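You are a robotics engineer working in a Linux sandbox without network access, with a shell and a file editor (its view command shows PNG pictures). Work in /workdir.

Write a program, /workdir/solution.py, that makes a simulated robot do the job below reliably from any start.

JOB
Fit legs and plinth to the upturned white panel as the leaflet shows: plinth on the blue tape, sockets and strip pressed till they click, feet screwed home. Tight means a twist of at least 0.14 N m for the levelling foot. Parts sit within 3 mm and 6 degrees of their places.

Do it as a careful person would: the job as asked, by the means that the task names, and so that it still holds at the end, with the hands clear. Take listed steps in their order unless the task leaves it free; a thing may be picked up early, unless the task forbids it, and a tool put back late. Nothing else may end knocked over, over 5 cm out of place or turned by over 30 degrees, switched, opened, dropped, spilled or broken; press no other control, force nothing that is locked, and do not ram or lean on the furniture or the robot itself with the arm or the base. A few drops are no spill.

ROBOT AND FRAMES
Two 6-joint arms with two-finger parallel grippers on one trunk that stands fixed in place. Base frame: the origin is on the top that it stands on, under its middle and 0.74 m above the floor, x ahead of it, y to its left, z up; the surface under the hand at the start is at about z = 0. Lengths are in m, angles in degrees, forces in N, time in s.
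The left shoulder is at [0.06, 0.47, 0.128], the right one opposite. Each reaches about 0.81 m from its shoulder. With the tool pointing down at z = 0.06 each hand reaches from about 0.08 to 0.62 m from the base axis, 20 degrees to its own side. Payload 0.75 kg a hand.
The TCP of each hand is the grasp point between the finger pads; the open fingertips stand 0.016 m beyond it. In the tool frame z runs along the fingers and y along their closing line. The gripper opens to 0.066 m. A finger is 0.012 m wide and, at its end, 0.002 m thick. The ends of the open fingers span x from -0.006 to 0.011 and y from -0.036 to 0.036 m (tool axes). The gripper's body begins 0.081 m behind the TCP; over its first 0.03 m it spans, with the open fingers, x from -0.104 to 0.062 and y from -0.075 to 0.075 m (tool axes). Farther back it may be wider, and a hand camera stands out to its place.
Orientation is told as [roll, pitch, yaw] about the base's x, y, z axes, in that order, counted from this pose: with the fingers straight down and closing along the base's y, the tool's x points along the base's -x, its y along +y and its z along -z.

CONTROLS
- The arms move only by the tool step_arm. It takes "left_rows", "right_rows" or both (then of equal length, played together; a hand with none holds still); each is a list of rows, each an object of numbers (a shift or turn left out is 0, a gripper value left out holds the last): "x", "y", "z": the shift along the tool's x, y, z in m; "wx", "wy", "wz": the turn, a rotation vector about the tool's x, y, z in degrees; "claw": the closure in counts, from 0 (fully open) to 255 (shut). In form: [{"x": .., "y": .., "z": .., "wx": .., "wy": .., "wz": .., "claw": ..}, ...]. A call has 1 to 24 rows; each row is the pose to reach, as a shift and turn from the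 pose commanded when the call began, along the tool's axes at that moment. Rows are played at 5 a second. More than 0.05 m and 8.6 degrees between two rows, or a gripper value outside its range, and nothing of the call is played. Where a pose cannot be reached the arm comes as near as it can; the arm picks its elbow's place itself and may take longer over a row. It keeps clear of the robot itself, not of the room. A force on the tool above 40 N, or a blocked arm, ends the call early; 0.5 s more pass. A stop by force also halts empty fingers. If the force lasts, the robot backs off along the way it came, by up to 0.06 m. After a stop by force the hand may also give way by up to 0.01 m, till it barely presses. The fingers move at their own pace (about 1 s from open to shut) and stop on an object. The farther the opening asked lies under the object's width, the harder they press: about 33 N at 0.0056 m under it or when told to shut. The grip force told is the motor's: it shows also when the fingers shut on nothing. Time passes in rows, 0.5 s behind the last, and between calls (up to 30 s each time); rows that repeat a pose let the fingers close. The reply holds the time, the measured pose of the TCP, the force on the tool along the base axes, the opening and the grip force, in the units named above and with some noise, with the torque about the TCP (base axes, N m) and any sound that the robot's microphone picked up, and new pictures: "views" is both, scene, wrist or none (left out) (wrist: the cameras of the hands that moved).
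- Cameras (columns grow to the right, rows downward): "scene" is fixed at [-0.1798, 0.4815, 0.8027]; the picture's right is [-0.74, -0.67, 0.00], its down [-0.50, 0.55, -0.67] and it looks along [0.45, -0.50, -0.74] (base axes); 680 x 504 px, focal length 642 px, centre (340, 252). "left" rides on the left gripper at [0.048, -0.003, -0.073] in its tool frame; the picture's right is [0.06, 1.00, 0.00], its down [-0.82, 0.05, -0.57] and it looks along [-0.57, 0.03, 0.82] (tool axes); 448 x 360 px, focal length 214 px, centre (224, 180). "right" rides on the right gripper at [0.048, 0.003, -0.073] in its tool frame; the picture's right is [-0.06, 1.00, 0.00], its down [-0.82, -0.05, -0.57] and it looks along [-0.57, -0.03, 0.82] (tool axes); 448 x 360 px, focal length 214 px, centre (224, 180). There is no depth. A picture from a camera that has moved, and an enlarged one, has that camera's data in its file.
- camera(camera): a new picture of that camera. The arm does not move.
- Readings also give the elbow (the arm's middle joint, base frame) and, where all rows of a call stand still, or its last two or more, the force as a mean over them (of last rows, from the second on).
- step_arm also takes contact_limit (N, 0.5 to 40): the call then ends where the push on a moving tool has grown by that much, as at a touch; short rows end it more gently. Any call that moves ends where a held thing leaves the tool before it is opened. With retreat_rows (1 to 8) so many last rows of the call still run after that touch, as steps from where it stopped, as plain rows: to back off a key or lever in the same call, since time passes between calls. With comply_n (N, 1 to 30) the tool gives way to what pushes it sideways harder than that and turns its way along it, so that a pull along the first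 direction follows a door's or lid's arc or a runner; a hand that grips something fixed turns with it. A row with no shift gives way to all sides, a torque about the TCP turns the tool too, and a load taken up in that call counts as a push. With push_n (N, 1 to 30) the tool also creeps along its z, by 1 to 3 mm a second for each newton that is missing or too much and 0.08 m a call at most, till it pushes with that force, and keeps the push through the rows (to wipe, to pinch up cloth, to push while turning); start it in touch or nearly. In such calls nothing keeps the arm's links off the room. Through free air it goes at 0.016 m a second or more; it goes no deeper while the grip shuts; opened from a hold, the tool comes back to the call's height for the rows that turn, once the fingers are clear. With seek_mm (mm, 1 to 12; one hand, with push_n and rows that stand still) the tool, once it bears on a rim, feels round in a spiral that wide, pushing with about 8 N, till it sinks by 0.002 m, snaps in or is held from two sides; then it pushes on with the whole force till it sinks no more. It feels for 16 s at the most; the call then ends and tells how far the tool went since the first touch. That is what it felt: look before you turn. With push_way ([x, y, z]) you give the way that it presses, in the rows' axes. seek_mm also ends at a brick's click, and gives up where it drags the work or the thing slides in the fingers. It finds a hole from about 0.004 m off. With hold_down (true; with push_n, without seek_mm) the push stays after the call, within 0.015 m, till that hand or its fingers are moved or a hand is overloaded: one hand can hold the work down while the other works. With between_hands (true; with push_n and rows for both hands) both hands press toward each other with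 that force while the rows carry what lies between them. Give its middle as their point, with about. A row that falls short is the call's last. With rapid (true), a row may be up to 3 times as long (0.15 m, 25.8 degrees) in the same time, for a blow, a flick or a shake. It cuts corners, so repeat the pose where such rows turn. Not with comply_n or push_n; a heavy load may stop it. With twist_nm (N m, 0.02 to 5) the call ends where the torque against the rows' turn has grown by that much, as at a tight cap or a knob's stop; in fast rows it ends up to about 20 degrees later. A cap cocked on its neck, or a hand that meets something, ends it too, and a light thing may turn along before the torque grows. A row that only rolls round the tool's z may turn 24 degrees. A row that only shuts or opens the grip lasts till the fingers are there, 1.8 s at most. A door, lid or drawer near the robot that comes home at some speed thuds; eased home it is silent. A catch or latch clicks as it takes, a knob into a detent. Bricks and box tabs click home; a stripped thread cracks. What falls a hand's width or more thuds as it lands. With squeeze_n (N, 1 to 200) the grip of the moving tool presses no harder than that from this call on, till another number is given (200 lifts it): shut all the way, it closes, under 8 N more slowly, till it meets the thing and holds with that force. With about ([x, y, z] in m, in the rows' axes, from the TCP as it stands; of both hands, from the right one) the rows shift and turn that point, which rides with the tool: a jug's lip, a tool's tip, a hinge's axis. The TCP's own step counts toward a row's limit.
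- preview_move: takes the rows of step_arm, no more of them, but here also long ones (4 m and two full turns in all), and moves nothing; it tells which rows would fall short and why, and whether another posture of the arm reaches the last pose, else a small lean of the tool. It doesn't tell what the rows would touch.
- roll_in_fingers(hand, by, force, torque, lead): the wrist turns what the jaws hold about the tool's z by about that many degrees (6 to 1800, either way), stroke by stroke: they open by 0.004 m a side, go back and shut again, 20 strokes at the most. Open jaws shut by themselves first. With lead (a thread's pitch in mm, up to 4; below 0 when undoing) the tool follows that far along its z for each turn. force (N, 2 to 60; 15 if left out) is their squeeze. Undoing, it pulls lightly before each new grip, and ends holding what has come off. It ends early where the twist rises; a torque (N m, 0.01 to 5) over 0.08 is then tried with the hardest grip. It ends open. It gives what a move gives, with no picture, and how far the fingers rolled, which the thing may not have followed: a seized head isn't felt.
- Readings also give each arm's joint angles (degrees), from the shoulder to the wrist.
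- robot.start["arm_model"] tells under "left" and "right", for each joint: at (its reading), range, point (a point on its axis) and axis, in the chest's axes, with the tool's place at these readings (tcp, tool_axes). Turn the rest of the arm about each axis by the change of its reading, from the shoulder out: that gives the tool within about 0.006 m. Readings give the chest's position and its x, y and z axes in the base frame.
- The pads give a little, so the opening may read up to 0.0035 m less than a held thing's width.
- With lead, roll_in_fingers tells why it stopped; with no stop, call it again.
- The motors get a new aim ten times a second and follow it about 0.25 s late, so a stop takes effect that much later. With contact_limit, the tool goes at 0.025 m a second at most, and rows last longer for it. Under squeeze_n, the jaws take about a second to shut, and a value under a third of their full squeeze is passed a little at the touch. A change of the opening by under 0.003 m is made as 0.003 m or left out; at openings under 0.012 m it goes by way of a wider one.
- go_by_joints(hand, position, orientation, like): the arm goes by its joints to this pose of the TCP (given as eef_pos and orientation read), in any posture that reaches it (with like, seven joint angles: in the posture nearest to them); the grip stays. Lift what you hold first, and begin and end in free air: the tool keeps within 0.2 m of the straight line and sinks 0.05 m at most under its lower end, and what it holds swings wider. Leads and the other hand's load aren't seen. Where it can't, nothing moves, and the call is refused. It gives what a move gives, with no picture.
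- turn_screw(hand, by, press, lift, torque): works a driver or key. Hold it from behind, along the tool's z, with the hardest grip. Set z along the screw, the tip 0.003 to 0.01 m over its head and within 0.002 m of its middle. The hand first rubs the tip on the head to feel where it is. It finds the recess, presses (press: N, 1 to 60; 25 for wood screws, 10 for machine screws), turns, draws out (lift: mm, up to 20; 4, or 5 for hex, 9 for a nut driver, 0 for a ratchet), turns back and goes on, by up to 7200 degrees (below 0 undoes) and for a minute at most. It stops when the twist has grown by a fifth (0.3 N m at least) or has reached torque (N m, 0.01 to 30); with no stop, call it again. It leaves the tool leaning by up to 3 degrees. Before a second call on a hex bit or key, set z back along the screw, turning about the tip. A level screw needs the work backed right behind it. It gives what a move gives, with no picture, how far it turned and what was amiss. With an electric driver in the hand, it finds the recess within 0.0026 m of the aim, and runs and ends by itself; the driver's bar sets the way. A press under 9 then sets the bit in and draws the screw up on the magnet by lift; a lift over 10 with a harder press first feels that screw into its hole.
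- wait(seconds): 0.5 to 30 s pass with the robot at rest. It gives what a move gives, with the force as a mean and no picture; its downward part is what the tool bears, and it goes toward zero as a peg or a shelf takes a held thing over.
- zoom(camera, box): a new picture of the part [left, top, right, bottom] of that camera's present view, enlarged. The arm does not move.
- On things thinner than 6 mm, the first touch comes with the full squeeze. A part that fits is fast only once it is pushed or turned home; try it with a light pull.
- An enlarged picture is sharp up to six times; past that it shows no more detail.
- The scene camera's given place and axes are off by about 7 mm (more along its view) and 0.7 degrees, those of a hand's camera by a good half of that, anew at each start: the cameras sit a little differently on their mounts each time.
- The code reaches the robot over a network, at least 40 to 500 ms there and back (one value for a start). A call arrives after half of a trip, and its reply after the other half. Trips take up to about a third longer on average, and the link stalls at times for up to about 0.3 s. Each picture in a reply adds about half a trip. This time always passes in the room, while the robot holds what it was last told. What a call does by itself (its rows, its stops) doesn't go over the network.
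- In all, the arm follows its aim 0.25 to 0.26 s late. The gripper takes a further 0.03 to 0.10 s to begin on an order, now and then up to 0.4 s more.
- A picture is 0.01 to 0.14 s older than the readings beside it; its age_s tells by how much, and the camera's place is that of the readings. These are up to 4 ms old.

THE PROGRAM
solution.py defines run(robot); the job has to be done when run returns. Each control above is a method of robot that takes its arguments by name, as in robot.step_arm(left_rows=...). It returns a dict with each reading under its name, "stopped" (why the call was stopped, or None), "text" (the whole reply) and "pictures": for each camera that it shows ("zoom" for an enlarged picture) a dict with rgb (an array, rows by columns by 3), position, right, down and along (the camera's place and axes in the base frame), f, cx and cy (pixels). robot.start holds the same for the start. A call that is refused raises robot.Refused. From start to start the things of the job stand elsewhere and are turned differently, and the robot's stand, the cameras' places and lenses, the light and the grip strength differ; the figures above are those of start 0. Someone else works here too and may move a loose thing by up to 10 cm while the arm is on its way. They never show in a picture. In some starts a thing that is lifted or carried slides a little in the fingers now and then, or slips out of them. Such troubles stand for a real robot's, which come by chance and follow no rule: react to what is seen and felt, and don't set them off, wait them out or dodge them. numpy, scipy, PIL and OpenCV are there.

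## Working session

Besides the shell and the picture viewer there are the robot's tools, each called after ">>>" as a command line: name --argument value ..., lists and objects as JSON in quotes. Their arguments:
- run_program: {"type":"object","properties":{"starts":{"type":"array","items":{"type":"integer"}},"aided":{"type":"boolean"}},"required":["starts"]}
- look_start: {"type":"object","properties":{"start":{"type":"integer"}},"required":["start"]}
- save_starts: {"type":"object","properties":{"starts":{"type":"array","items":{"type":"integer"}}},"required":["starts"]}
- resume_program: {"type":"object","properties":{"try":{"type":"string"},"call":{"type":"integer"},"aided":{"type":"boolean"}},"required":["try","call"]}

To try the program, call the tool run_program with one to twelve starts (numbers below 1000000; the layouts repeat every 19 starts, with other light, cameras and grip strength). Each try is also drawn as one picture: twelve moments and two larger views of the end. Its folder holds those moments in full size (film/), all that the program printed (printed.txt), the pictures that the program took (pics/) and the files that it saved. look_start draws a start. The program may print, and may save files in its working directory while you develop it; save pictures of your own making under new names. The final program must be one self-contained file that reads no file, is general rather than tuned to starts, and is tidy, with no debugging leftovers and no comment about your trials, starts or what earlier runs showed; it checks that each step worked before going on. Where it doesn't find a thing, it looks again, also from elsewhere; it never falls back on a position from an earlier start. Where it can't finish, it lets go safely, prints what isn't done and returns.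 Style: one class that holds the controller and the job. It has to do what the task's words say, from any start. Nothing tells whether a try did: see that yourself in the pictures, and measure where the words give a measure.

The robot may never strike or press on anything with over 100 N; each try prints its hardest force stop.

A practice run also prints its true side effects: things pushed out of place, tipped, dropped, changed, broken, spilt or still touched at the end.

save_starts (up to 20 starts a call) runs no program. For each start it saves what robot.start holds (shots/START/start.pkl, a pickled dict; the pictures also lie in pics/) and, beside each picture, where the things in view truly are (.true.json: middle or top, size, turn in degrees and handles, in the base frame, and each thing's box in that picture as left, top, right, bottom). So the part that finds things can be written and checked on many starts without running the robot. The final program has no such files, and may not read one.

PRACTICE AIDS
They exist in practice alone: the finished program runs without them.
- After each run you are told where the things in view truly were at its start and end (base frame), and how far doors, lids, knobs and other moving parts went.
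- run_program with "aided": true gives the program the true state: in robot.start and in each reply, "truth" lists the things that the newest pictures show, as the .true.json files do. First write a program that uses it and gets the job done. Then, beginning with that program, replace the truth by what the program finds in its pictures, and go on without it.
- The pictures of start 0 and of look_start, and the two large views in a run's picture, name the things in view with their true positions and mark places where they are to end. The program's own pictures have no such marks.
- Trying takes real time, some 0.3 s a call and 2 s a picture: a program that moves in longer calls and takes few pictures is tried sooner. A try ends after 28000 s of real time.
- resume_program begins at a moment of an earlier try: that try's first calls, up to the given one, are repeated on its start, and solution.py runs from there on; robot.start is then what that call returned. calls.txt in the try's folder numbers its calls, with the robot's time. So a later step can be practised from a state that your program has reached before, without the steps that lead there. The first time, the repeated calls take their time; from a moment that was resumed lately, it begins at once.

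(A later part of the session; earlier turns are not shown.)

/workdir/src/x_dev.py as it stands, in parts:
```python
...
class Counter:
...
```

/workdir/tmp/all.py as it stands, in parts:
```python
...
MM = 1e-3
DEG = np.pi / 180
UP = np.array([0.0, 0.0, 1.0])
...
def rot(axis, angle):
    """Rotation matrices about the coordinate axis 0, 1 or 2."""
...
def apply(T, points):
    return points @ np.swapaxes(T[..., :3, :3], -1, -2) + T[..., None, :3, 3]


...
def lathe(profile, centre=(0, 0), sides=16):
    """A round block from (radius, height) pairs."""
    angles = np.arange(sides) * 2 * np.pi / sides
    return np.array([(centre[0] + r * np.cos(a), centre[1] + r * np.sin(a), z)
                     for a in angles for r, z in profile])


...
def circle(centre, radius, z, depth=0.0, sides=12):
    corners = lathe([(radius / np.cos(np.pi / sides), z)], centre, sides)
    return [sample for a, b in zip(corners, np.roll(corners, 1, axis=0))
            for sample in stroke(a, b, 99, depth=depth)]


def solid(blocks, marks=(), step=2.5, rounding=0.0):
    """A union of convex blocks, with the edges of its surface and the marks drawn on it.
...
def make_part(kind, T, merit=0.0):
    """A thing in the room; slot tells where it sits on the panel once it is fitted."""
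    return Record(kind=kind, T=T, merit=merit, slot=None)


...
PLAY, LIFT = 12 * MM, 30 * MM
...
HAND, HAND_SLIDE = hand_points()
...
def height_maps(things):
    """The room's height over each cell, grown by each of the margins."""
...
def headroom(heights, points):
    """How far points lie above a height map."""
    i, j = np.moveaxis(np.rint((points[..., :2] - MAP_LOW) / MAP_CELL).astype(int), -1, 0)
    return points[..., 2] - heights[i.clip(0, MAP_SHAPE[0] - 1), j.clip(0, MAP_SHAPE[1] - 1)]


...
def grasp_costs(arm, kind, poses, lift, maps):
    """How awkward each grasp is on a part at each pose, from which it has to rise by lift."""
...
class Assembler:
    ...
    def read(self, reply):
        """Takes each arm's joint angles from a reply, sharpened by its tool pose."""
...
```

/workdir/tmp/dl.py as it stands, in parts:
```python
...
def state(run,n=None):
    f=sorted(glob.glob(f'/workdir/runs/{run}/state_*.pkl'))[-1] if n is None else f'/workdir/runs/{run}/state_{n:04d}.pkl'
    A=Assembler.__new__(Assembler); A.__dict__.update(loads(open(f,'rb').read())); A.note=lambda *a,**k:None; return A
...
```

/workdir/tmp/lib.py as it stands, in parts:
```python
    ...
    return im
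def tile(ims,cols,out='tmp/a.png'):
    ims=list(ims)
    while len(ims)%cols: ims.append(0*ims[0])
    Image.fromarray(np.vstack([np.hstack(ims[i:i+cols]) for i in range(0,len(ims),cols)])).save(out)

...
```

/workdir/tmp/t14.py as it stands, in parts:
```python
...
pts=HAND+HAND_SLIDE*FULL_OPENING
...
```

```bash
cd /workdir; cat src/f_4pick.py src/f_5fit.py src/f_6job.py
```

```text
    # ------------------------------------------------------------ handling

    def neighbours(self, part):
        """The other parts that could hide some of this one."""
        return [(other.kind, other.T) for other in self.parts if other is not part
                and np.linalg.norm(other.T[:3, 3] - part.T[:3, 3]) < 0.08 + part.kind.radius + other.kind.radius]

    def open_to(self, arm, opening, **options):
        self.play(arm, [arm.aim] * 2, opening, **options)

    def reach_for(self, move):
        """Looks at a part from above it, and brings the open fingers round it."""
        arm, part = move.arm, move.part
        for other in self.arms.values():
            if other is not arm:
                self.park(other)
        self.travel(arm, backed(part.T @ move.grasp, 40 * MM), opening=move.width + 2 * PLAY)
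        found = examine([self.look(arm)], part.kind, part.T, self.neighbours(part), (4, 2.5, 1.5, 1), 12)
        self.note("pick look", merit=found.merit, moved=diff(part.T, found.T)) #DEV
        if found.merit < 0.35:
            raise RuntimeError("the %s is not where it was" % part.kind.name)
        part.T = found.T
        hold = part.T @ move.grasp
        self.glide(arm, backed(hold, 15 * MM), move.width + PLAY)
        self.align(arm, backed(hold, 15 * MM), PINCH, 2.5)
        self.glide(arm, hold, pace=6 * MM)
        self.align(arm, hold, PINCH, 1)

    def pick(self, move):
        """Takes a part and lifts it."""
        arm, part = move.arm, move.part
        self.reach_for(move)
        self.open_to(arm, 0, squeeze_n=200)
        self.note("gripped", width=arm.width, miss=diff(part.T @ move.grasp, self.tool(arm))) #DEV
        if not -5 * MM < arm.width - move.width < 3 * MM:
            self.release(arm, move.width)
            self.forget(part)
            raise RuntimeError("the fingers missed the %s" % part.kind.name)
        arm.load, arm.grip, arm.origin = part, arm.width, part.T
        arm.grasp = arm.taken = inv(part.T) @ self.tool(arm)
        self.glide(arm, lifted(self.tool(arm), move.lift), pace=8 * MM)

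    def release(self, arm, width):
        """Opens the fingers a little and draws them back."""
        arm.load = None
        self.open_to(arm, width + PLAY)
        self.glide(arm, backed(self.tool(arm), 40 * MM))

    def held(self, arm):
        """Where the part in a hand is."""
        return self.tool(arm) @ inv(arm.grasp)

    def set_down(self, arm, target):
        """Lays the held part on a free spot or back in its holder; if it meets a rim, tries beside it."""
        part = arm.load
        self.travel(arm, lifted(target, LIFT) @ arm.grasp)
        self.check_grasp(arm, self.look(arm))
        for shift in TRIALS:
            hold = pose(np.r_[shift, 0] * MM) @ target @ arm.grasp
            self.glide(arm, lifted(hold, 19 * MM), pace=8 * MM)
            self.align(arm, lifted(hold, 19 * MM), PINCH, 0.8, part.kind.lever)
            self.glide(arm, lifted(hold, 4 * MM), pace=4 * MM)
            self.rep("set down", arm, target) #DEV
            if self.height(arm, target) < 7.5 * MM:
                break
        self.sink(arm, self.held(arm)[2, 3] - target[2, 3] + 2 * MM)
        part.T = pose((self.held(arm) - target)[:3, 3] * [1, 1, 0]) @ target
        self.release(arm, arm.grip)

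    def check_grasp(self, arm, view):
        """Measures how the part sits in the fingers, which is as it was taken unless it has slid."""
        part, pivot = arm.load, arm.taken @ pose(PINCH)
        firm, slid = (best_fit([view], part.kind, view.tool @ inv(arm.taken), moved_spread(pivot, sigma), reaches)
                      for sigma, reaches in ((spread((1, 0.5, 0.7), (0.4, 0.25, 0.7)), (2, 1.2, 0.8)),
                                             (spread((3, 0.5, 3), (0.7, 5, 1)), (4, 3, 2, 1.2, 0.8))))
        self.note("grasp", firm=firm.support, n=firm.seen, d=diff(arm.taken, inv(firm.T) @ view.tool), slid=slid.support, e=diff(arm.taken, inv(slid.T) @ view.tool)) #DEV
        part.T = slid.T if slid.support > firm.support + 0.12 else firm.T
        arm.grasp = inv(part.T) @ view.tool
        if part.T is slid.T:
            arm.taken = arm.grasp
        view.items = [(part.kind, part.T)] #DEV

    # ------------------------------------------------------------ fitting

    def filling(self, slot):
        """The part that sits in a slot, if any."""
        return next((part for part in self.parts if part.slot is slot), None)

    def assembly(self):
        """The panel with the sockets fitted so far, as one solid."""
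        return union([(PANEL, np.eye(4))] + [(SOCKET, slot.place) for slot in SOCKETS if self.filling(slot)])

    def shift_panel(self, T):
        """Takes over where the panel lies on the table, with everything on it."""
        flat = lifted(upright(T), PANEL_TOP - T[2, 3])
        for part in self.parts:
            if part.slot:
                part.T = flat @ inv(self.panel) @ part.T
        self.panel = flat

    def check_panel(self, view, sigma, reaches):
        """Measures where the panel has slid to."""
        others = [(part.kind, part.T) for part in self.parts if not (part.slot and part.kind is SOCKET)]
        found = fit([view], self.assembly(), self.panel, sigma, reaches, others)
        self.note("panel", support=found.support, n=found.seen, off=diff(self.panel, found.T)) #DEV
        view.items = getattr(view, "items", []) + [(self.assembly(), found.T)] #DEV
        if found.seen > 40 and found.support < 0.38:
            raise RuntimeError("the panel is not where it was")
        self.shift_panel(found.T)

    def sight(self, move, sigma, reaches):
        """Measures the held part, the panel and the host in one picture; returns where the part is to end."""
        view, slot = self.look(move.arm), move.slot
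        self.check_grasp(move.arm, view)
        self.check_panel(view, sigma, reaches)
        base = self.panel
        if slot.host:
            host = self.filling(slot.host)
            found = best_fit([view], host.kind, host.T, slot.host.slack, (2, 1.2, 0.8), self.neighbours(host), 4)
            if found.seen > 12 and found.support > 0.4:
                host.T = found.T
            base = host.T @ inv(slot.host.place)
            view.items.append((host.kind, found.T)) #DEV
            self.note("host", support=found.support, n=found.seen, off=diff(self.panel @ lifted(slot.place, slot.depth), base @ lifted(slot.place, slot.depth))) #DEV
        return lifted(upright(base @ lifted(slot.place, slot.depth)), -slot.depth) @ move.turn

    def height(self, arm, target):
        """How far the held part is above where it is to end."""
        return self.held(arm)[2, 3] - target[2, 3]

    def enter(self, move, target):
        """Starts the held part into its place; if it meets a rim, looks again and tries beside it."""
        arm, slot = move.arm, move.slot
        self.glide(arm, lifted(target, slot.depth + 5 * MM) @ arm.grasp, pace=8 * MM)
        for trial, shift in enumerate(TRIALS):
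            if trial or slot.host is not PLINTHS[0]:
                target = self.sight(move, spread(0.7, 0.15), (2, 1.5, 1))
            mouth = lifted(target, slot.depth) @ pose(1.4 * slot.play * np.r_[shift, 0])
            self.align(arm, mouth @ arm.grasp, inv(arm.grasp)[:3, 3], 0.2 + 0.25 * slot.play / MM,
                       slot.kind.lever, True)
            self.rep("hover", arm, target) #DEV
            for depth in (4 * MM, 7 * MM):
                self.sink(arm, self.height(arm, mouth) + depth)
                self.rep("sunk", arm, target) #DEV
                if self.height(arm, mouth) < -3 * MM:
                    return lifted(mouth, -slot.depth)
            self.sink(arm, -5 * MM)
        raise RuntimeError("the %s does not go in" % slot.kind.name)

    def hang(self, move, target):
        """Lowers the plinth outside the collars, leans it on their tongues, and starts its runners on them."""
        arm = move.arm

        def at(along, inward, height):
            return target @ pose(np.array([along, inward, height]) * MM) @ arm.grasp

        self.glide(arm, at(0, -3, move.slot.rise / MM), pace=8 * MM)
        for along, inward in ((0, 1.5), (0, 3), (3, 2), (-3, 2)):
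            self.glide(arm, at(along, -3, 54), pace=8 * MM)
            self.align(arm, at(along, -3, 54), PINCH, 0.8, PLINTH.lever)
            for way in ((-3, 32), (inward, 31), (inward, 10)):
                self.glide(arm, at(along, *way), pace=4 * MM)
                self.rep("hang", arm, target) #DEV
            if self.height(arm, target) < 16 * MM:
                return target
            self.glide(arm, at(along, -3, 32), pace=6 * MM)
        self.glide(arm, at(0, -3, move.slot.rise / MM), pace=8 * MM)
        raise RuntimeError("the plinth does not go on the collars")

    def bear_down(self, arm, q, force):
        """Aims at joint angles, with the deflections added that make the fingers push straight down."""
        J = jacobian(arm, q + arm.offset)
        rise = J[2] + np.cross(J[3:].T, tool_at(arm, q)[:3, :3] @ PINCH)[:, 2]
        return self.play(arm, np.linspace(arm.aim, q - friction(arm, q)[0] - force * rise / STIFFNESS, 4)[1:])

    def click(self, arm):
        """Presses ever harder till a click is heard; returns whether one was."""
        q = arm.q
        for force in range(12, 38, 5):
            stop = self.bear_down(arm, q, force)
            self.rep("press %d" % force, arm, arm.load.T) #DEV
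            if self.clicked or stop:
                break
        self.bear_down(arm, arm.q, 0)
        return self.clicked

    def turning_move(self, foot):
        """The most upright grasp on a foot, at the start of the longest stroke that the wrist is free to roll."""
        head, heights = foot.T[:3, 3] + 10 * MM * UP, self.maps(foot)[2]
        upper = (HAND + HAND_SLIDE * FULL_OPENING)[HAND[:, 2] < -20 * MM]
        arms = sorted(self.arms.values(), key=lambda arm: np.linalg.norm(head - arm.shoulder))
        for lean, arm, span in product(range(0, 19, 3), arms, (144, 72, 40)):
            heading = np.arctan2(*(head - arm.shoulder)[1::-1]) / DEG
            tool = backed(tool_pose(head, heading, lean), 9 * MM)
            for middle in sorted(range(-120, 121, 10), key=abs) if lean * span < 700 else ():
                tools = tool @ pose(R=rot(2, (middle + np.linspace(-span, span, 15) / 2) * DEG))
                q = joints_for(arm, np.array([tools, backed(tools, 40 * MM)]))
                if (strain(arm, q) < 1.5).all() and headroom(heights, apply(tools, upper)).min() > 0:
                    return Record(arm=arm, part=foot, grasp=inv(foot.T) @ tools[0], width=FOOT.widths[0],
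                                  stroke=span * DEG)
        raise RuntimeError("there is no room to turn a foot")

    def roll(self, arm, angle, pace, opening, **options):
        """Sets the fingers, and then turns the last joint alone to an angle, by pace degrees a row."""
        angles = np.linspace(arm.aim[5], angle, int(abs(angle - arm.aim[5]) / (pace * DEG)) + 2)
        self.play(arm, [np.r_[arm.aim[:5], a] for a in np.r_[angles[0], angles]], opening, **options)

    def tighten(self, arm, end):
        """Bears on a foot, so that the panel stays, and turns it on in small steps.

        The twist shows in how far the wrist lags. Returns whether the foot got tight before the stroke's end.
        """
        self.open_to(arm, 0, squeeze_n=200)
        self.bear_down(arm, arm.q, 15)
        twists, tight = np.zeros(1), False
        while arm.q[5] < end and arm.width > FOOT.widths[0] - 4 * MM and not tight:
            self.play(arm, [np.r_[arm.aim[:5], arm.q[5] + 1.6 * TWIST / STIFFNESS[5]]] * 2)
            twists = np.r_[twists, (arm.aim - arm.q)[5] * STIFFNESS[5]]
            tight = twists[-2:].mean() > TWIST or (twists > 0.75 * TWIST).sum() > 10
            self.note("tighten", q=float(arm.q[5] / DEG), twist=twists[-1], M=self.reply[arm.name + "_torque"][2], F=arm.force, width=arm.width) #DEV
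        self.bear_down(arm, arm.q, 0)
        return tight

    def screw(self, foot, slot):
        """Runs a foot down in a grip so light that it would slip at the seat, and then tightens it."""
        move = self.turning_move(foot)
        self.note("turning", arm=move.arm.name, stroke=move.stroke / DEG, lean=float(np.arccos(-(foot.T @ move.grasp)[2, 2].clip(-1, 1)) / DEG)) #DEV
        self.reach_for(move)
        arm, tight = move.arm, False
        start, running = arm.aim[5], FREE_TURNS * 2 * np.pi
        foot.T = lifted(foot.T, (self.panel @ slot.place - foot.T)[2, 3])
        for _ in range(int((FREE_TURNS + 1.2) * 2 * np.pi / move.stroke) + 1):
            turn = min(running, move.stroke)
            self.roll(arm, start + turn, 15, 0, squeeze_n=8)
            self.note("turned", left=(running - turn) / DEG, lag=float((arm.aim - arm.q)[5] / DEG), F=arm.force, width=arm.width, at=(self.tool(arm) - foot.T @ move.grasp)[:3, 3] * 1000) #DEV
            if abs(arm.width - move.width) > 4 * MM:
                break
            running -= turn
            tight = running == 0 and self.tighten(arm, start + move.stroke)
            if tight:
                break
            self.roll(arm, start, 22, move.width + PLAY)
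            self.align(arm, lifted(foot.T, PITCH * running / (2 * np.pi)) @ move.grasp, 9 * MM * UP, 1.8)
        self.release(arm, move.width)
        if not tight:
            raise RuntimeError("a foot does not get tight")
        self.inspect(arm, foot, slot)

    def inspect(self, arm, part, slot):
        """Looks whether a part that was let go sits in its slot."""
        part.slot, view = slot, self.look(arm)
        self.check_panel(view, spread((2, 2, 0.5), (0.1, 0.1, 0.7)), (4, 2.5, 1.5, 1))
        found = best_fit([view], part.kind, part.T, 4 * slot.slack, (3, 2, 1.2, 0.8), self.neighbours(part), 4)
        view.items.append((part.kind, found.T)) #DEV
        self.note("sits", support=found.support, n=found.seen, off=diff(self.panel @ slot.place, found.T)) #DEV
        part.T, offset = found.T, inv(self.panel @ slot.place) @ found.T
        astray = np.linalg.norm(offset[:3, 3] / [5, 5, 2.8]) > MM or offset[2, 2] < np.cos(5 * DEG)
        if not slot.clicks and found.seen > 20 and (astray or found.support < 0.35):
            part.slot = None
            raise RuntimeError("the %s does not sit in its place" % part.kind.name)

    def install(self, move):
        """Fits the held part to its slot and lets go; a foot is only stood in its leg.

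        A part at the panel's front would hide what it goes on, so that is sighted from beside it.
        """
        arm, part, slot = move.arm, move.part, move.slot
        over, across = lifted(move.target, slot.rise) @ arm.grasp, self.panel[:3, 1]
        across = across * np.sign(across @ (arm.shoulder - over[:3, 3]))
        asides = (30, -30, 15, -15, 0) if PLINTHS[0] is slot or PLINTHS[0] is slot.host else (0,)
        self.travel(arm, *(pose(aside * MM * across) @ over for aside in asides),
                    above=max(0.02, 0.062 + slot.depth - slot.rise))
        target = self.sight(move, spread((3, 3, 0.5), (0.1, 0.1, 1)), (6, 4, 2.5, 1.5, 1))
        self.clicked = False
        target = self.hang(move, target) if part.kind is PLINTH else self.enter(move, target)
        if part.kind is FOOT:
            self.sink(arm, self.height(arm, target) - THREAD)
            part.T = lifted(target, THREAD)
            self.release(arm, arm.grip)
            return
        self.glide(arm, lifted(target, -2 * MM) @ arm.grasp, pace=5 * MM)
        self.rep("down", arm, target) #DEV
        part.T = target #DEV
        home = self.click(arm) if slot.clicks else self.height(arm, target) < 2.5 * MM
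        part.T = target @ inv(move.turn) if home else self.held(arm)
        self.release(arm, arm.grip)
        if not home:
            raise RuntimeError("the %s does not go home" % part.kind.name)
        self.inspect(arm, part, slot)

    # ------------------------------------------------------------ the job

    def vacant(self, slots):
        return [slot for slot in slots if not self.filling(slot)]

    def advance(self, slots):
        """Makes one move toward filling the slots."""
        for part in self.parts:
            if slots[0].kind is FOOT and part.kind is FOOT and not part.slot:
                slot = self.near_slot(part, slots, THREAD + 4 * MM)
                if slot:
                    self.screw(part, slot)
                    return
        move = self.next_move(slots)
        if move is None:
            raise RuntimeError("no %s can be reached" % slots[0].kind.name)
        self.note("MOVE " + move.part.kind.name, cost=float(move.cost), arm=move.arm.name, at=move.part.T[:3, 3] * 1000, to=move.target[:3, 3] * 1000, stop=move.slot is None) #DEV
        self.pick(move)
        if move.slot:
            self.install(move)
        else:
            self.set_down(move.arm, move.target)

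    def free_hands(self):
        """Puts back whatever a hand still holds."""
        for arm in self.arms.values():
            self.jump(arm, arm.q)
            if arm.load:
                self.set_down(arm, arm.origin)

    def fill_one(self, slots):
        """Fills one of the slots, taking stock anew after each setback; returns whether it did."""
        self.setbacks = 0
        for _ in range(PATIENCE):
            try:
                if self.unsure:
                    self.free_hands()
                    self.take_stock(slots)
                    if len(self.parts) < sum(kind.count for kind in KINDS):
                        self.take_stock(slots)
                    self.unsure = False
                    self.checkpoint() #DEV
                self.advance(slots)
                self.checkpoint() #DEV
            except self.troubles as setback:
                print("Setback:", setback)
                self.note("SETBACK", why=traceback.format_exc()[-600:]) #DEV
                self.unsure, self.setbacks = True, self.setbacks + 1
                self.checkpoint() #DEV
            if len(self.vacant(slots)) < len(slots):
                return True
            if self.setbacks > 5: break #DEV
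        return False

    def plinth_offset(self):
        """How far the plinth stands from its place, within its play on the collars, seen from all sides."""
        views, slot = self.survey(), PLINTHS[0]
        self.track_panel(views)
        plinth, place = self.filling(slot), self.panel @ slot.place
        found = best_fit(views, PLINTH, place, 4 * slot.slack, (3, 2, 1.2, 0.8), self.neighbours(plinth), 4)
        self.review(views) #DEV
        if found.support < 0.45:
            raise RuntimeError("the plinth cannot be made out")
        for slot in PLINTHS + GRILLES + STRIPS:
            self.filling(slot).T = found.T @ inv(place) @ self.panel @ slot.place
        return (found.T - place)[:3, 3] * [1, 1, 0]

    def shift_plinth(self, shift):
        """Slides the plinth over the panel, holding it by the strip."""
        move = min(self.moves_for(self.filling(STRIPS[0]), STRIPS, False), key=lambda move: move.cost)
        self.reach_for(move)
        arm, hold = move.arm, move.part.T @ move.grasp
        try:
            self.open_to(arm, 0, squeeze_n=200)
            hold = hold @ pose(diff(hold, self.tool(arm))[:3] * [1, 0, 1])
            foot_line = (inv(hold) @ self.filling(PLINTHS[0]).T)[:3, 3]
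            self.align(arm, pose(shift) @ hold, foot_line, 0.4)
            self.note("shifted", miss=diff(pose(shift) @ hold @ pose(foot_line), self.tool(arm) @ pose(foot_line)), F=arm.force) #DEV
        finally:
            self.release(arm, move.width)

    def centre_plinth(self):
        """Brings the plinth, with grille and strip, to the middle of its play."""
        for _ in range(4):
            try:
                offset = self.plinth_offset()
                print("The plinth stands %.1f mm from its place." % (np.linalg.norm(offset) / MM))
                if np.linalg.norm(offset) < 1.3 * MM:
                    return
                self.shift_plinth(-offset)
            except self.troubles as setback:
                print("Setback:", setback)
                self.note("SETBACK", why=traceback.format_exc()[-600:]) #DEV

    def finish(self):
        """Lets go, takes the hands clear, and tells what is not done."""
        for _ in range(3):
            try:
                self.free_hands()
                for arm in self.arms.values():
                    self.park(arm)
                break
            except self.troubles as setback:
                print("Setback:", setback)
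        missing = ["%d x %s" % (len(self.vacant(step)), step[0].kind.name) for step in STEPS if self.vacant(step)]
        print("Not fitted: " + ", ".join(missing) if missing else "All parts are fitted.")

    def work(self):
        """Takes the leaflet's steps in their order, as far as they can be done."""
        for step in STEPS:
            while self.vacant(step) and self.fill_one(self.vacant(step)):
                pass
            if self.vacant(step):
                break
        else:
            self.centre_plinth()
        self.finish()
```

```bash
cd /workdir; cat tmp/t14.py; echo ------; cat tmp/t15.py; echo -----; cat tmp/ed.py; echo ----; cat tmp/dl.py
```

```text
exec(open('tmp/dl.py').read())
import re,collections
np.set_printoptions(precision=1,suppress=True,linewidth=200)
out=pickle.load(open('runs/026_start13/previews.pkl','rb')); A=state('025_start13',84)
print(collections.Counter(re.sub(r'[-\d.]+','#',o[2].split(';')[0]) for o in out).most_common(12))
D=[]
for name,q,text,_ in out:
    arm=A.arms[name]; T=forward(arm,q); m=re.search(r'short: row ([\d, ]+) \(row (\d+): (.*?); short by ([\d.]+) m',text)
    rows=[int(x) for x in m[1].split(',')] if m else []
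    near=np.linalg.norm(T[:2,3]-arm.shoulder[:2])<0.225
    D.append(Record(arm=arm,q=q,T=T,rows=rows,short=float(m[4]) if m else 0,near=near,why=m[3] if m else ''))
for near in (True,False):
    S=[d for d in D if d.near==near]; print(near,len(S),collections.Counter(tuple(d.rows) for d in S).most_common(6))
body=A.robot_body(); maps=height_maps(body)
pts=HAND+HAND_SLIDE*FULL_OPENING
for near in (True,False):
  for k in range(4):
    h=[(headroom(maps[k],apply(d.T,pts[HAND[:,2]<-0.02])).min()<0,5 in d.rows) for d in D if d.near==near and d.rows in([],[5],[4,5])]
    print(near,k,sorted(collections.Counter(h).items()))
if __name__=='__main__':
  for d in [d for d in D if d.near and d.rows==[5] and d.short<0.006][:40]:
    T=d.T; r=np.linalg.norm(T[:2,3]-d.arm.shoulder[:2]); P=apply(T,pts); rr=np.linalg.norm(P[:,:2]-d.arm.shoulder[:2],axis=1); i=rr.argmin()
    print(d.arm.name,d.short,'r %.0f z %.0f'%(r*1000,T[2,3]*1000),d.q/DEG,'nearest r %.0f z %.0f'%(rr[i]*1000,P[i,2]*1000),pts[i]*1000)
------
__name__='x'
exec(open('tmp/t14.py').read())
C=[d for d in D if d.rows==[5] and 'body' in d.why]
img=np.full((900,1200,3),255,np.uint8)
rowsout=[]
for d in C:
    T=backed(d.T,d.short); q=inverse(d.arm,T); P=apply(T,pts); arm=d.arm
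    L=(P-arm.shoulder*[1,1,0])@rot(2,q[0])   # waist frame
    elbow=arm.upper*np.array([np.sin(q[1]+arm.bend),0,np.cos(q[1]+arm.bend)]); u=unit(elbow); R=L-[0,0,arm.shoulder[2]]
    t=np.clip(R@u,0,arm.upper); dist=np.linalg.norm(R-t[:,None]*u,axis=1); i=dist.argmin()
    rr=np.linalg.norm(L[:,:2],axis=1); j=rr.argmin(); tcp=np.linalg.norm(T[:2,3]-arm.shoulder[:2])
    rowsout.append((q[5]/DEG,d.near,d.short,tcp*1000,T[2,3]*1000,q/DEG,dist[i]*1000,t[i]*1000,pts[i]*1000,rr[j]*1000,L[j,2]*1000))
for r in sorted(rowsout,key=lambda r:r[0])[::3]: print(r[1],'%.3f r%.0f z%.0f'%r[2:5],r[5],'up %.0f t%.0f'%r[6:8],r[8],'axis %.0f z%.0f'%r[9:])
print(collections.Counter((d.why,d.near) for d in D))
print([ (d.why,d.q/DEG) for d in D if 'joint' in d.why][:10])
-----
def sub(f,a,b):
    f='/workdir/src/'+f
    s=open(f).read(); assert s.count(a)==1,(f,a,s.count(a)); open(f,'w').write(s.replace(a,b))
----
exec(open('/workdir/tmp/lib.py').read())
exec(open('/workdir/src/x_dev.py').read())
def load(run,keep=None):
    log,views=loads(open(f'/workdir/runs/{run}/log.pkl','rb').read())
    pm=picmap(run)
    for v in views:
        if keep is None or keep(v.n):
            if not hasattr(v,'rgb'): v.rgb=loadpic(pm[v.n])['rgb']
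            develop(v,v.rgb); v.clear=finger_mask(v)
    return log,[v for v in views if keep is None or keep(v.n)]
def state(run,n=None):
    f=sorted(glob.glob(f'/workdir/runs/{run}/state_*.pkl'))[-1] if n is None else f'/workdir/runs/{run}/state_{n:04d}.pkl'
    A=Assembler.__new__(Assembler); A.__dict__.update(loads(open(f,'rb').read())); A.note=lambda *a,**k:None; return A
def shown(v,scale=1,gamma=1,r=None):
    items=getattr(v,'items',None)
    if items is None: items=[(k,T) for k,T,s in v.state[1]]+([(PANEL,v.state[0])] if v.state[0] is not None else [])
    im=draw(v,items,scale,gamma,r or int(8+3*scale)); cv2.putText(im,str(v.n),(4,16),0,0.6,(255,255,0),2); return im
def picmap(run):
    cams=[int(l.split()[0]) for l in open(f'/workdir/runs/{run}/calls.txt') if l.strip().endswith('camera')]
    pics=[f for f in sorted(glob.glob(f'/workdir/runs/{run}/pics/*.png'),key=lambda f:int(os.path.basename(f).split('_')[0])) if not os.path.basename(f).startswith('000')]
    return dict(zip(cams[-len(pics):],pics))
def reviewed(A,run,n,width):
    f=picmap(run)[n]; arm=A.arms['left' if 'left' in os.path.basename(f) else 'right']; arm.width=width; p=loadpic(f)
    v=A.make_view(arm,p); v.rgb=p['rgb']; v.n=n; return v
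```

```bash
cd /workdir; export OMP_NUM_THREADS=1 OPENBLAS_NUM_THREADS=1; python3 tmp/t15.py 2>&1 | tail -120 | cut -c1-220
```

```text
[('every row is in reach', 486), ("right hand would fall short: row # (row #: the arm would meet the robot's body", 138), ("right hand would fall short: row #, # (row #: the arm would meet the robot's body", 73), ('right
True 637 [((), 333), ((5,), 157), ((4, 5), 136), ((3, 4, 5), 11)]
False 213 [((), 153), ((4, 5), 42), ((3, 4, 5), 10), ((5,), 7), ((4,), 1)]
True 0 [((np.False_, False), 321), ((np.False_, True), 74), ((np.True_, False), 12), ((np.True_, True), 219)]
True 1 [((np.False_, False), 305), ((np.False_, True), 54), ((np.True_, False), 28), ((np.True_, True), 239)]
True 2 [((np.False_, False), 282), ((np.False_, True), 35), ((np.True_, False), 51), ((np.True_, True), 258)]
True 3 [((np.False_, False), 233), ((np.False_, True), 18), ((np.True_, False), 100), ((np.True_, True), 275)]
False 0 [((np.False_, False), 78), ((np.False_, True), 13), ((np.True_, False), 75), ((np.True_, True), 36)]
False 1 [((np.False_, False), 74), ((np.False_, True), 11), ((np.True_, False), 79), ((np.True_, True), 38)]
False 2 [((np.False_, False), 68), ((np.False_, True), 10), ((np.True_, False), 85), ((np.True_, True), 39)]
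False 3 [((np.False_, False), 55), ((np.False_, True), 7), ((np.True_, False), 98), ((np.True_, True), 42)]
True 0.010 r150 z67 [ -86.4  -34.5  152.9    4.6   59.8 -157. ] up 53 t26 [-113.   30. -105.] axis 40 z199
True 0.040 r145 z67 [  17.6  -35.9  153.7    3.9   60.2 -150.7] up 58 t26 [-113.   30. -105.] axis 46 z199
True 0.017 r152 z79 [ -99.6  -19.3  148.1   28.    75.6 -142. ] up 80 t11 [-24.  78. -72.] axis 77 z150
True 0.036 r128 z100 [ -66.4  -39.2  148.4   -4.    74.3 -136.5] up 80 t56 [-113.   30. -105.] axis 57 z208
True 0.028 r149 z101 [  17.4  -30.9  144.6   11.6   74.7 -132.6] up 89 t0 [-28.  63. -48.] axis 79 z176
True 0.029 r110 z104 [   8.5  -29.7  149.8   22.7   87.3 -130.2] up 57 t44 [-24.  78. -72.] axis 42 z187
True 0.044 r178 z57 [  33.3  -19.   150.6   31.3   61.9 -124.7] up 97 t0 [ -8.   78.  -79.7] axis 96 z145
True 0.036 r176 z53 [  23.4  -21.   154.4   36.4   59.9 -109.3] up 83 t0 [ 24.  78. -95.] axis 82 z133
True 0.038 r161 z82 [-38.5 -31.8 148.1  -0.   63.9 -98.6] up 85 t0 [-24.  78. -72.] axis 81 z154
True 0.039 r126 z99 [ 47.6 -38.9 148.4   1.6  74.7 -89.5] up 71 t0 [ -4.4  63.  -48. ] axis 56 z185
True 0.024 r150 z82 [-70.2 -32.3 148.4   0.   66.5 -89.4] up 84 t0 [ 24.  78. -72.] axis 77 z165
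True 0.044 r150 z102 [ 49.9 -41.  148.9  -0.3  67.4 -86.5] up 79 t2 [ 24.  78. -72.] axis 64 z191
False 0.032 r424 z73 [-94.6  18.3  97.1  16.6  66.  -78.3] up 278 t200 [ 24.  78. -95.] axis 341 z166
True 0.046 r143 z96 [ 95.1 -34.  149.6 -21.9  74.3 -74.8] up 69 t7 [-24.  78. -72.] axis 61 z161
True 0.040 r176 z59 [ 15.9 -35.8 157.5  17.7  47.2 -68.9] up 86 t0 [ 24.  78. -95.] axis 86 z137
True 0.051 r145 z95 [ 79.3 -34.9 147.1   1.6  70.8 -63.7] up 80 t0 [ 31.  63. -48.] axis 70 z172
True 0.035 r156 z52 [ 39.9 -27.  152.    7.4  57.6 -55.6] up 92 t0 [ 24.  78. -72.] axis 92 z153
True 0.050 r145 z107 [ 53.8 -41.4 149.7 -17.4  71.8 -51.3] up 69 t8 [ 24.  78. -72.] axis 54 z190
True 0.031 r118 z107 [ 18.6 -58.8 155.5   9.   71.2 -48.2] up 53 t0 [ 66.  22. -75.] axis 36 z195
True 0.036 r126 z102 [ 45.3 -26.8 147.  -21.6  84.1 -42. ] up 70 t33 [ 24.  78. -72.] axis 59 z179
True 0.060 r115 z106 [ 73.4 -53.4 153.2   5.9  73.5 -39.6] up 59 t4 [ 66.  22. -75.] axis 39 z205
True 0.014 r159 z65 [ 84.6 -30.9 152.4 -15.   59.4 -35.3] up 83 t0 [ 24.  78. -72.] axis 83 z126
True 0.035 r119 z101 [ 33.5 -19.5 144.6 -19.9  88.3 -28.1] up 73 t21 [ 31.  63. -48.] axis 69 z159
True 0.021 r148 z99 [ 31.8 -25.4 142.2 -11.3  78.  -21.5] up 104 t0 [ 31.  63. -48.] axis 100 z189
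True 0.027 r157 z39 [108.8  -2.8 143.4 -22.7  71.9 -15.8] up 115 t0 [ 31.  63. -48.] axis 109 z91
True 0.019 r133 z41 [ 57.1 -17.6 149.6  -7.   65.  -11.8] up 87 t0 [ 66.  22. -75.] axis 87 z132
True 0.015 r124 z99 [  0.1  -6.7 135.2  -1.6  94.   -4.7] up 113 t0 [ 8.3 33.  16. ] axis 108 z94
True 0.020 r122 z108 [ 21.6 -45.6 150.2  -9.2  75.4   1. ] up 71 t12 [ 66.  22. -75.] axis 52 z178
True 0.035 r126 z109 [  8.2 -54.3 153.2   0.5  69.9  25.3] up 61 t0 [ 66. -22. -75.] axis 38 z203
True 0.025 r142 z96 [-98.5 -23.5 142.6  12.7  79.6  29.7] up 94 t4 [ 31. -63. -48.] axis 91 z152
True 0.041 r113 z110 [-28.4 -42.7 150.4  17.9  82.   31.8] up 50 t1 [ 31. -63. -48.] axis 42 z173
True 0.021 r126 z101 [ 23.5 -40.4 148.9  -5.1  74.7  34.2] up 78 t14 [ 66. -22. -75.] axis 61 z178
True 0.031 r121 z99 [-66.  -22.7 149.8  27.3  87.1  39. ] up 58 t36 [ 24. -78. -72.] axis 51 z174
True 0.040 r134 z98 [ 67.4 -30.3 144.6   0.4  77.   51.8] up 83 t4 [ 31. -63. -48.] axis 78 z158
True 0.027 r112 z102 [ 52.8 -45.6 150.8  -0.9  76.2  57.4] up 50 t0 [ 31. -63. -48.] axis 43 z176
True 0.033 r151 z95 [ 54.2 -36.3 147.9   0.2  67.8  68.6] up 79 t5 [ 24. -78. -72.] axis 69 z189
True 0.019 r117 z98 [  5.9 -39.3 150.5  14.6  77.9  72. ] up 59 t0 [-16.2 -63.  -48. ] axis 45 z183
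True 0.045 r138 z100 [ 56.4 -34.7 146.2  -1.4  73.9  76.7] up 79 t21 [ 24. -78. -72.] axis 64 z179
True 0.024 r116 z110 [ 83.8 -50.9 151.3   0.1  74.8  88.8] up 56 t0 [ -4.4 -63.  -48. ] axis 32 z198
True 0.042 r137 z106 [-84.6 -40.4 147.7  -0.   72.6  92.3] up 78 t15 [-24. -78. -72.] axis 59 z201
True 0.061 r141 z91 [ 68.8 -39.2 155.1 -29.   73.   95.8] up 60 t8 [ 24. -78. -72.] axis 48 z175
True 0.055 r108 z108 [ 13.  -55.5 153.2  -1.5  75.4 102.4] up 43 t0 [-16.2 -63.  -48. ] axis 18 z193
True 0.021 r150 z100 [ 25.7 -36.1 146.8   0.2  69.9 110.2] up 82 t11 [-24. -78. -72.] axis 69 z173
True 0.013 r120 z100 [ -4.8 -42.4 150.1   5.3  75.1 115.2] up 59 t0 [-28. -63. -48.] axis 48 z199
True 0.053 r152 z90 [109.4 -31.2 154.5 -35.   74.7 119.6] up 59 t0 [ 24. -78. -72.] axis 56 z157
True 0.055 r107 z104 [ 31.  -53.9 154.2  12.3  76.7 125.1] up 60 t0 [-28. -63. -48.] axis 33 z205
True 0.030 r110 z108 [ 43.6 -63.2 156.4   9.8  73.4 129.3] up 56 t39 [-113.  -30. -105.] axis 19 z219
True 0.059 r160 z80 [ 93.2 -23.1 150.2 -31.1  72.2 131.6] up 83 t0 [  8.  -78.  -79.7] axis 79 z172
True 0.035 r129 z103 [ 25.2 -44.5 150.3  -2.2  72.  134.3] up 67 t0 [-28. -63. -48.] axis 61 z236
True 0.025 r143 z83 [ 78.6 -34.9 149.6  -3.   67.2 140.7] up 85 t44 [-113.  -30. -105.] axis 68 z224
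True 0.032 r149 z91 [110.  -24.4 148.6 -28.2  77.5 144.5] up 75 t13 [-24. -78. -72.] axis 71 z157
True 0.051 r124 z103 [ 27.3 -46.7 151.1  -4.5  72.9 148.7] up 66 t59 [-113.  -30. -105.] axis 37 z235
True 0.030 r114 z102 [ 28.  -47.  151.4  -1.1  75.  152.6] up 53 t64 [-113.  -30. -105.] axis 24 z236
True 0.044 r118 z107 [ 23.1 -45.5 150.4 -10.7  76.9 157.7] up 62 t74 [-113.  -30. -105.] axis 29 z245
False 0.057 r458 z79 [ 89.2  22.8  87.6  -5.3  68.2 164.5] up 234 t257 [-113.  -30. -135.] axis 337 z210
Counter({('', np.True_): 333, ("the arm would meet the robot's body", np.True_): 239, ('', np.False_): 153, ('joint 6 at its end (1 is at the shoulder)', np.True_): 65, ('joint 6 at its end (1 is at the shoulder)', np.Fa
[('joint 6 at its end (1 is at the shoulder)', array([  97.6,   11.7,   95.6,   -1.3,   74.6, -123.8])), ('joint 6 at its end (1 is at the shoulder)', array([  84.9,  -17.6,  149.1,  -12. ,   50.4, -164.8])), ('joint 6 a
```

```bash
cd /workdir; export OMP_NUM_THREADS=1 OPENBLAS_NUM_THREADS=1; cat > tmp/t16.py <<'E'
__name__='x'
import io,contextlib
with contextlib.redirect_stdout(io.StringIO()): exec(open('tmp/t14.py').read())
S=[d for d in D if d.near and ('body' in d.why or not d.rows)]
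y=np.array([bool(d.rows) for d in S]); q=np.array([d.q for d in S])/DEG
wr=np.array([np.linalg.norm(d.T[:3,3]-d.arm.hand*d.T[:3,2]-d.arm.shoulder) for d in S])*1000
def caps(d):
    arm=d.arm; P=apply(d.T,pts); R=(P-arm.shoulder)@rot(2,d.q[0]); u=np.array([np.sin(d.q[1]+arm.bend),0,np.cos(d.q[1]+arm.bend)])
    t=np.clip(R@u,0,arm.upper); a=np.linalg.norm(R-t[:,None]*u,axis=1).min()
    t=np.clip(R[:,2],-0.128,0); b=np.linalg.norm(R-t[:,None]*UP,axis=1).min()
    return a*1000,b*1000
c=np.array([caps(d) for d in S])
print(len(S),y.sum())
for name,f in (('q3',q[:,2]),('-up',-c[:,0]),('-base',-c[:,1]),('-min',-c.min(1))):
    print(name,'blocked pct',np.percentile(f[y],[0,1,5,25,50]),'free pct',np.percentile(f[~y],[50,75,95,99,100]))
img=np.full((700,1100,3),255,np.uint8)
for a,b,t in zip(q[:,2],c.min(1),y): cv2.circle(img,(int((a-115)*20),int(690-b*3.5)),3,(0,0,255) if t else (0,160,0),-1)
for a in range(120,170,5): cv2.putText(img,str(a),(int((a-115)*20)-10,695),0,0.4,(0,0,0))
for b in range(20,200,20): cv2.putText(img,str(b),(0,int(690-b*3.5)),0,0.4,(0,0,0))
cv2.imwrite('tmp/a.png',img)
E
python3 tmp/t16.py
```

```text
572 239
q3 blocked pct [138.2 142.  147.  153.1 156.7] free pct [144.6 149.8 155.5 160.4 167.3]
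-up blocked pct [-119.7 -110.4  -98.4  -76.7  -60.3] free pct [-118.8  -99.3  -75.3  -49.3  -30.3]
-base blocked pct [-112.5 -102.2  -95.9  -76.6  -60.1] free pct [-119.7 -101.   -78.7  -55.3  -31.6]
-min blocked pct [-112.5 -101.   -95.4  -76.2  -58.6] free pct [-117.5  -99.2  -75.3  -49.3  -30.3]
```

View /workdir/tmp/a.png

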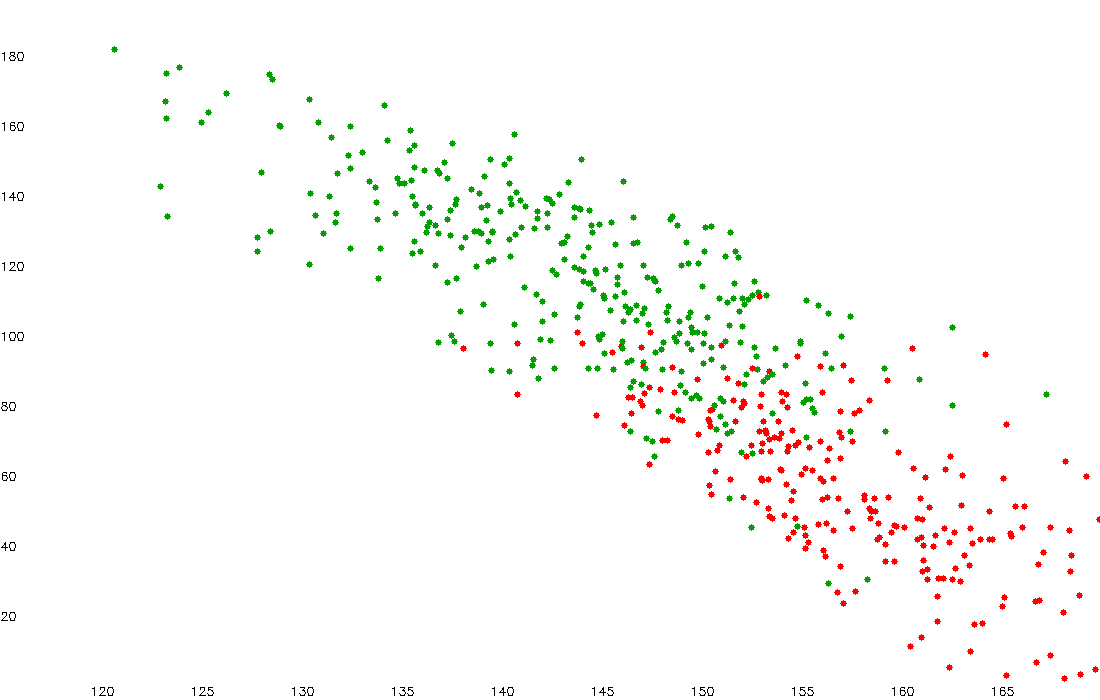

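```bash
cd /workdir; export OMP_NUM_THREADS=1 OPENBLAS_NUM_THREADS=1; ls runs | tr '\n' ' '; cat > tmp/t17.py <<'E'
__name__='x'
import io,contextlib
with contextlib.redirect_stdout(io.StringIO()): exec(open('tmp/t14.py').read())
S=[d for d in D if d.near and ('body' in d.why or not d.rows)]
def body(A,prof,sides=16):
    blocks=[lathe([(62,0),(62,600)],(20,0),8)]+[lathe(prof,arm.shoulder[:2]/MM,sides) for arm in A.arms.values()]
    return [make_part(solid([b],step=999),np.eye(4)) for b in blocks]
profs={'old':[(105,0),(105,20),(70,170)],'a':[(105,0),(95,170),(60,220)],'b':[(105,0),(88,170),(60,220)],'c':[(105,0),(100,170),(60,230)]}
for n,p in profs.items():
    maps=height_maps(body(A,p,8 if n=='old' else 16))
    for k in (1,2,3):
        h=[(bool(headroom(maps[k],apply(d.T,pts[HAND[:,2]<-0.02])).min()<0),bool(d.rows)) for d in S]
        print(n,k,sorted(collections.Counter(h).items()))
seen=set()
for r in sorted(os.listdir('runs'),reverse=True):
    if 'start' not in r: continue
    lay=int(r.split('start')[1])%19; f=sorted(glob.glob(f'runs/{r}/state_*.pkl'))
    if lay in seen or not f or int(f[0][-8:-4])>200 or r<'020': continue
    seen.add(lay); A=state(r,int(f[0][-8:-4])); furn=A.furniture[:-3]
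    for part in A.parts:
        d=min(np.linalg.norm(part.T[:2,3]-a.shoulder[:2]) for a in A.arms.values())
        if d<0.23:
            res=[]
            for n,p in profs.items():
                A.furniture=furn+body(A,p,8 if n=='old' else 16); maps=A.maps(part)
                c=np.array([grasp_costs(a,part.kind,part.T[None],LIFT,maps) for a in A.arms.values()])
                res.append('%s %.1f (%d)'%(n,c.min(),np.isfinite(c).sum()))
            print(r,part.kind.name,'%.0f'%(d*1000),*res)
print(sorted(seen))
E
python3 tmp/t17.py
```

```text
002_start1 003_start2 004_start2 005_start2 006_start1 006_start18 006_start3 007_start2 008_start5 009_start2 010_start0 010_start5 011_start5 012_start5 013_start1 013_start11 013_start13 013_start14 013_start17 013_start18 013_start2 013_start4 014_start1 014_start18 014_start2 015_start1 015_start18 015_start2 016_start1 016_start18 016_start2 017_start2 018_start1 019_start2 020_start2 021_start1 021_start18 021_start4 022_start4 023_start1 023_start11 023_start15 023_start17 023_start18 023_start2 023_start4 023_start6 024_start0 024_start1 024_start10 024_start17 024_start3 024_start5 024_start6 024_start7 024_start8 024_start9 025_start12 025_start13 025_start14 025_start16 025_start18 025_start19 025_start21 025_start26 025_start29 025_start34 026_start13 old 1 [((False, False), 305), ((False, True), 26), ((True, False), 28), ((True, True), 213)]
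old 2 [((False, False), 282), ((False, True), 12), ((True, False), 51), ((True, True), 227)]
old 3 [((False, False), 233), ((False, True), 3), ((True, False), 100), ((True, True), 236)]
a 1 [((False, False), 237), ((False, True), 4), ((True, False), 96), ((True, True), 235)]
a 2 [((False, False), 209), ((False, True), 2), ((True, False), 124), ((True, True), 237)]
a 3 [((False, False), 161), ((True, False), 172), ((True, True), 239)]
b 1 [((False, False), 260), ((False, True), 8), ((True, False), 73), ((True, True), 231)]
b 2 [((False, False), 226), ((False, True), 3), ((True, False), 107), ((True, True), 236)]
b 3 [((False, False), 171), ((False, True), 1), ((True, False), 162), ((True, True), 238)]
c 1 [((False, False), 219), ((False, True), 3), ((True, False), 114), ((True, True), 236)]
c 2 [((False, False), 192), ((False, True), 1), ((True, False), 141), ((True, True), 238)]
c 3 [((False, False), 145), ((True, False), 188), ((True, True), 239)]
025_start34 socket 180 old 0.4 (29) a 0.4 (21) b 0.4 (23) c 0.4 (20)
025_start29 socket 205 old 0.0 (20) a 0.0 (14) b 0.0 (15) c 0.0 (13)
025_start19 socket 220 old 0.0 (25) a 0.0 (25) b 0.0 (25) c 0.0 (21)
025_start18 socket 182 old inf (0) a inf (0) b inf (0) c inf (0)
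025_start13 socket 176 old 0.7 (10) a 1.4 (5) b 1.4 (5) c 8.8 (3)
024_start9 socket 185 old 0.5 (33) a 1.5 (30) b 0.5 (32) c 1.5 (28)
024_start6 socket 208 old 0.5 (38) a 0.5 (36) b 0.5 (37) c 0.5 (36)
024_start17 socket 153 old 0.7 (10) a 1.1 (5) b 1.1 (5) c 1.7 (4)
024_start1 socket 226 old 0.7 (23) a 0.7 (20) b 0.7 (22) c 0.7 (20)
023_start4 socket 224 old 1.4 (15) a 1.4 (15) b 1.4 (15) c 1.4 (15)
023_start11 socket 185 old 0.3 (31) a 0.4 (24) b 0.4 (25) c 0.4 (22)
[0, 1, 2, 3, 4, 5, 6, 7, 8, 9, 10, 11, 12, 13, 14, 15, 16, 17, 18]
```

```bash
cd /workdir; grep -c "out of reach" runs/02[345]*/notes.txt | grep -v ":0"; grep -h -o "text=\[.*" runs/02[45]*/notes.txt | sed -E 's/[-0-9.]+/#/g' | cut -c1-170 | sort | uniq -c | sort -rn | head -30; grep -m3 "out of reach" runs/025_start13/notes.txt | cut -c1-400
```

```text
runs/025_start13/notes.txt:21
     97 text=['heard: snap']
     21 text=["right hand out of reach, approached as far as the arm can: row # (row #: the arm would meet the robot's body; short by # m and # degrees)"]
      2 text=['stopped in row # (right hand): the force on the tool passed its limit at # N (the readings are from after the stop); the commanded pose is now the measured one']
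      1 text=['stopped in row # (left hand): the held thing left the tool; the commanded pose is now the measured one']
[163 301s] step_arm stop=None text=["right hand out of reach, approached as far as the arm can: row 4 (row 4: the arm would meet the robot's body; short by 0.004 m and 0.0 degrees)"]
[164 302s] step_arm stop=None text=["right hand out of reach, approached as far as the arm can: row 2 (row 2: the arm would meet the robot's body; short by 0.007 m and 0.0 degrees)"]
[165 303s] step_arm stop=None text=["right hand out of reach, approached as far as the arm can: row 1 (row 1: the arm would meet the robot's body; short by 0.005 m and 1.0 degrees)"]
```

```bash
cd /workdir; for r in 025_start29 025_start14; do echo == $r; grep -v -E "tighten|turned|checkpoint" runs/$r/notes.txt | grep -B22 -A12 SETBACK | cut -c1-200; done
```

```text
== 025_start29
[513 0s] panel support=0.73 n=304 off=[-0.2 -0.2  0.5  0.  -0.   0. ]
[513 0s] host support=0.73 n=42 off=[-1.   0.2 -0.  -0.1 -0.6 -0.1]
[515 0s] grasp firm=0.61 n=89 d=[-1.2 -0.2 -0.4  0.  -0.   0. ] slid=0.68 e=[-0.1 -0.2 -0.8  0.1 -3.8  0. ]
[515 0s] panel support=0.83 n=248 off=[-0.   0.3  0.4  0.  -0.1 -0.1]
[515 0s] host support=0.94 n=2 off=[-1.   0.2 -0.  -0.1 -0.6 -0.1]
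[515 0s] align miss=0.47 nudges=0
[515 0s] hover at=[-0.2  0.1 19.9  0.   0.  -0.1] F=[0.8 2.4 0.5] width=39.6
[516 976s] sunk at=[-0.3 -0.3 11.9 -0.9  0.5 -0.1] F=[ 2.1  2.2 -0.8] width=39.6
[519 982s] turning arm=right stroke=144.0 lean=0.0
[521 0s] pick look merit=0.79 moved=[-0.4 -0.8  0.6 -0.  -0.  -4.6]
[570 0s] panel support=0.9 n=203 off=[ 0.1 -0.3  0.3  0.   0.  -0.1]
[570 0s] sits support=0.65 n=124 off=[ -0.2  -0.1   0.3  -0.2   0.1 100.1]
[570 0s] MOVE plinth cost=2.24 arm=right at=[ 299.2 -359.1   22.2] to=[182.2  27.9  18. ] stop=False
[573 0s] pick look merit=0.97 moved=[-0.6  0.5 -0.1 -0.   0.  -0. ]
[576 1090s] gripped width=15.5 miss=[ 0.2  0.5 -0.9 -0.   0.2  0.2]
[580 0s] grasp firm=0.69 n=36 d=[ 0.  -0.4 -0.  -0.1 -0.   0.2] slid=0.72 e=[ 0.7 -0.3  0.3 -0.1 -1.9  0.2]
[580 0s] panel support=0.9 n=65 off=[-0.9 -0.1  0.2  0.  -0.   0.1]
[589 1114s] align miss=0.65 nudges=7
[590 1116s] hang at=[ 1.4 -2.9 31.   0.1 -0.2 -0. ] F=[-0.4 -2.3 -3.2] width=15.5
[591 1118s] hang at=[ 1.6  0.6 30.  -0.  -0.5 -0.1] F=[-1.2 -3.1 -2. ] width=15.5
[592 1121s] hang at=[ 1.4  1.   8.  -0.1 -0.4  0.1] F=[-0.1 -0.9 -2.9] width=15.5
[593 1123s] down at=[-1.1  0.9  5.8  0.2  0.6 -0. ] F=[ 1.1  5.8 10.4] width=15.5
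[595 1126s] SETBACK why=Traceback (most recent call last):
  File "solution.py", line 1676, in fill_one
    self.advance(slots)
    ~~~~~~~~~~~~^^^^^^^
  File "solution.py", line 1653, in advance
    self.install(move)
    ~~~~~~~~~~~~^^^^^^
  File "solution.py", line 1631, in install
    raise RuntimeError("the %s does not go home" % part.kind.name)
RuntimeError: the plinth does not go home

[642 1235s] track support=0.75 n=3424 off=[ 1.   0.5 -0.   0.  -0.  -0.1]
[642 1235s] parts n=17 p=plinth 0.83 strip 0.84 grille 0.88
== 025_start14
[84 94s] SETBACK why=Traceback (most recent call last):
  File "solution.py", line 1671, in fill_one
    self.take_stock(slots)
    ~~~~~~~~~~~~~~~^^^^^^^
  File "solution.py", line 1222, in take_stock
    self.calibrate(views)
    ~~~~~~~~~~~~~~^^^^^^^
  File "solution.py", line 1155, in calibrate
    raise RuntimeError("the panel was not found")
RuntimeError: the panel was not found

[168 192s] parts n=17 p=plinth 0.81 strip 0.69 grille 0.85 collar 0.92 collar 0.89 leg 0.90 leg 0.85 leg 0.79 leg 0.69 socket 0.86 socket 0.83 socket 0.80 socket 0.76 foot 0.83 foot 0.80 foot 0.73 foo
[168 192s] MOVE socket cost=1.12 arm=left at=[232.5 173.9  21.9] to=[402.6  66.9  18. ] stop=False
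```

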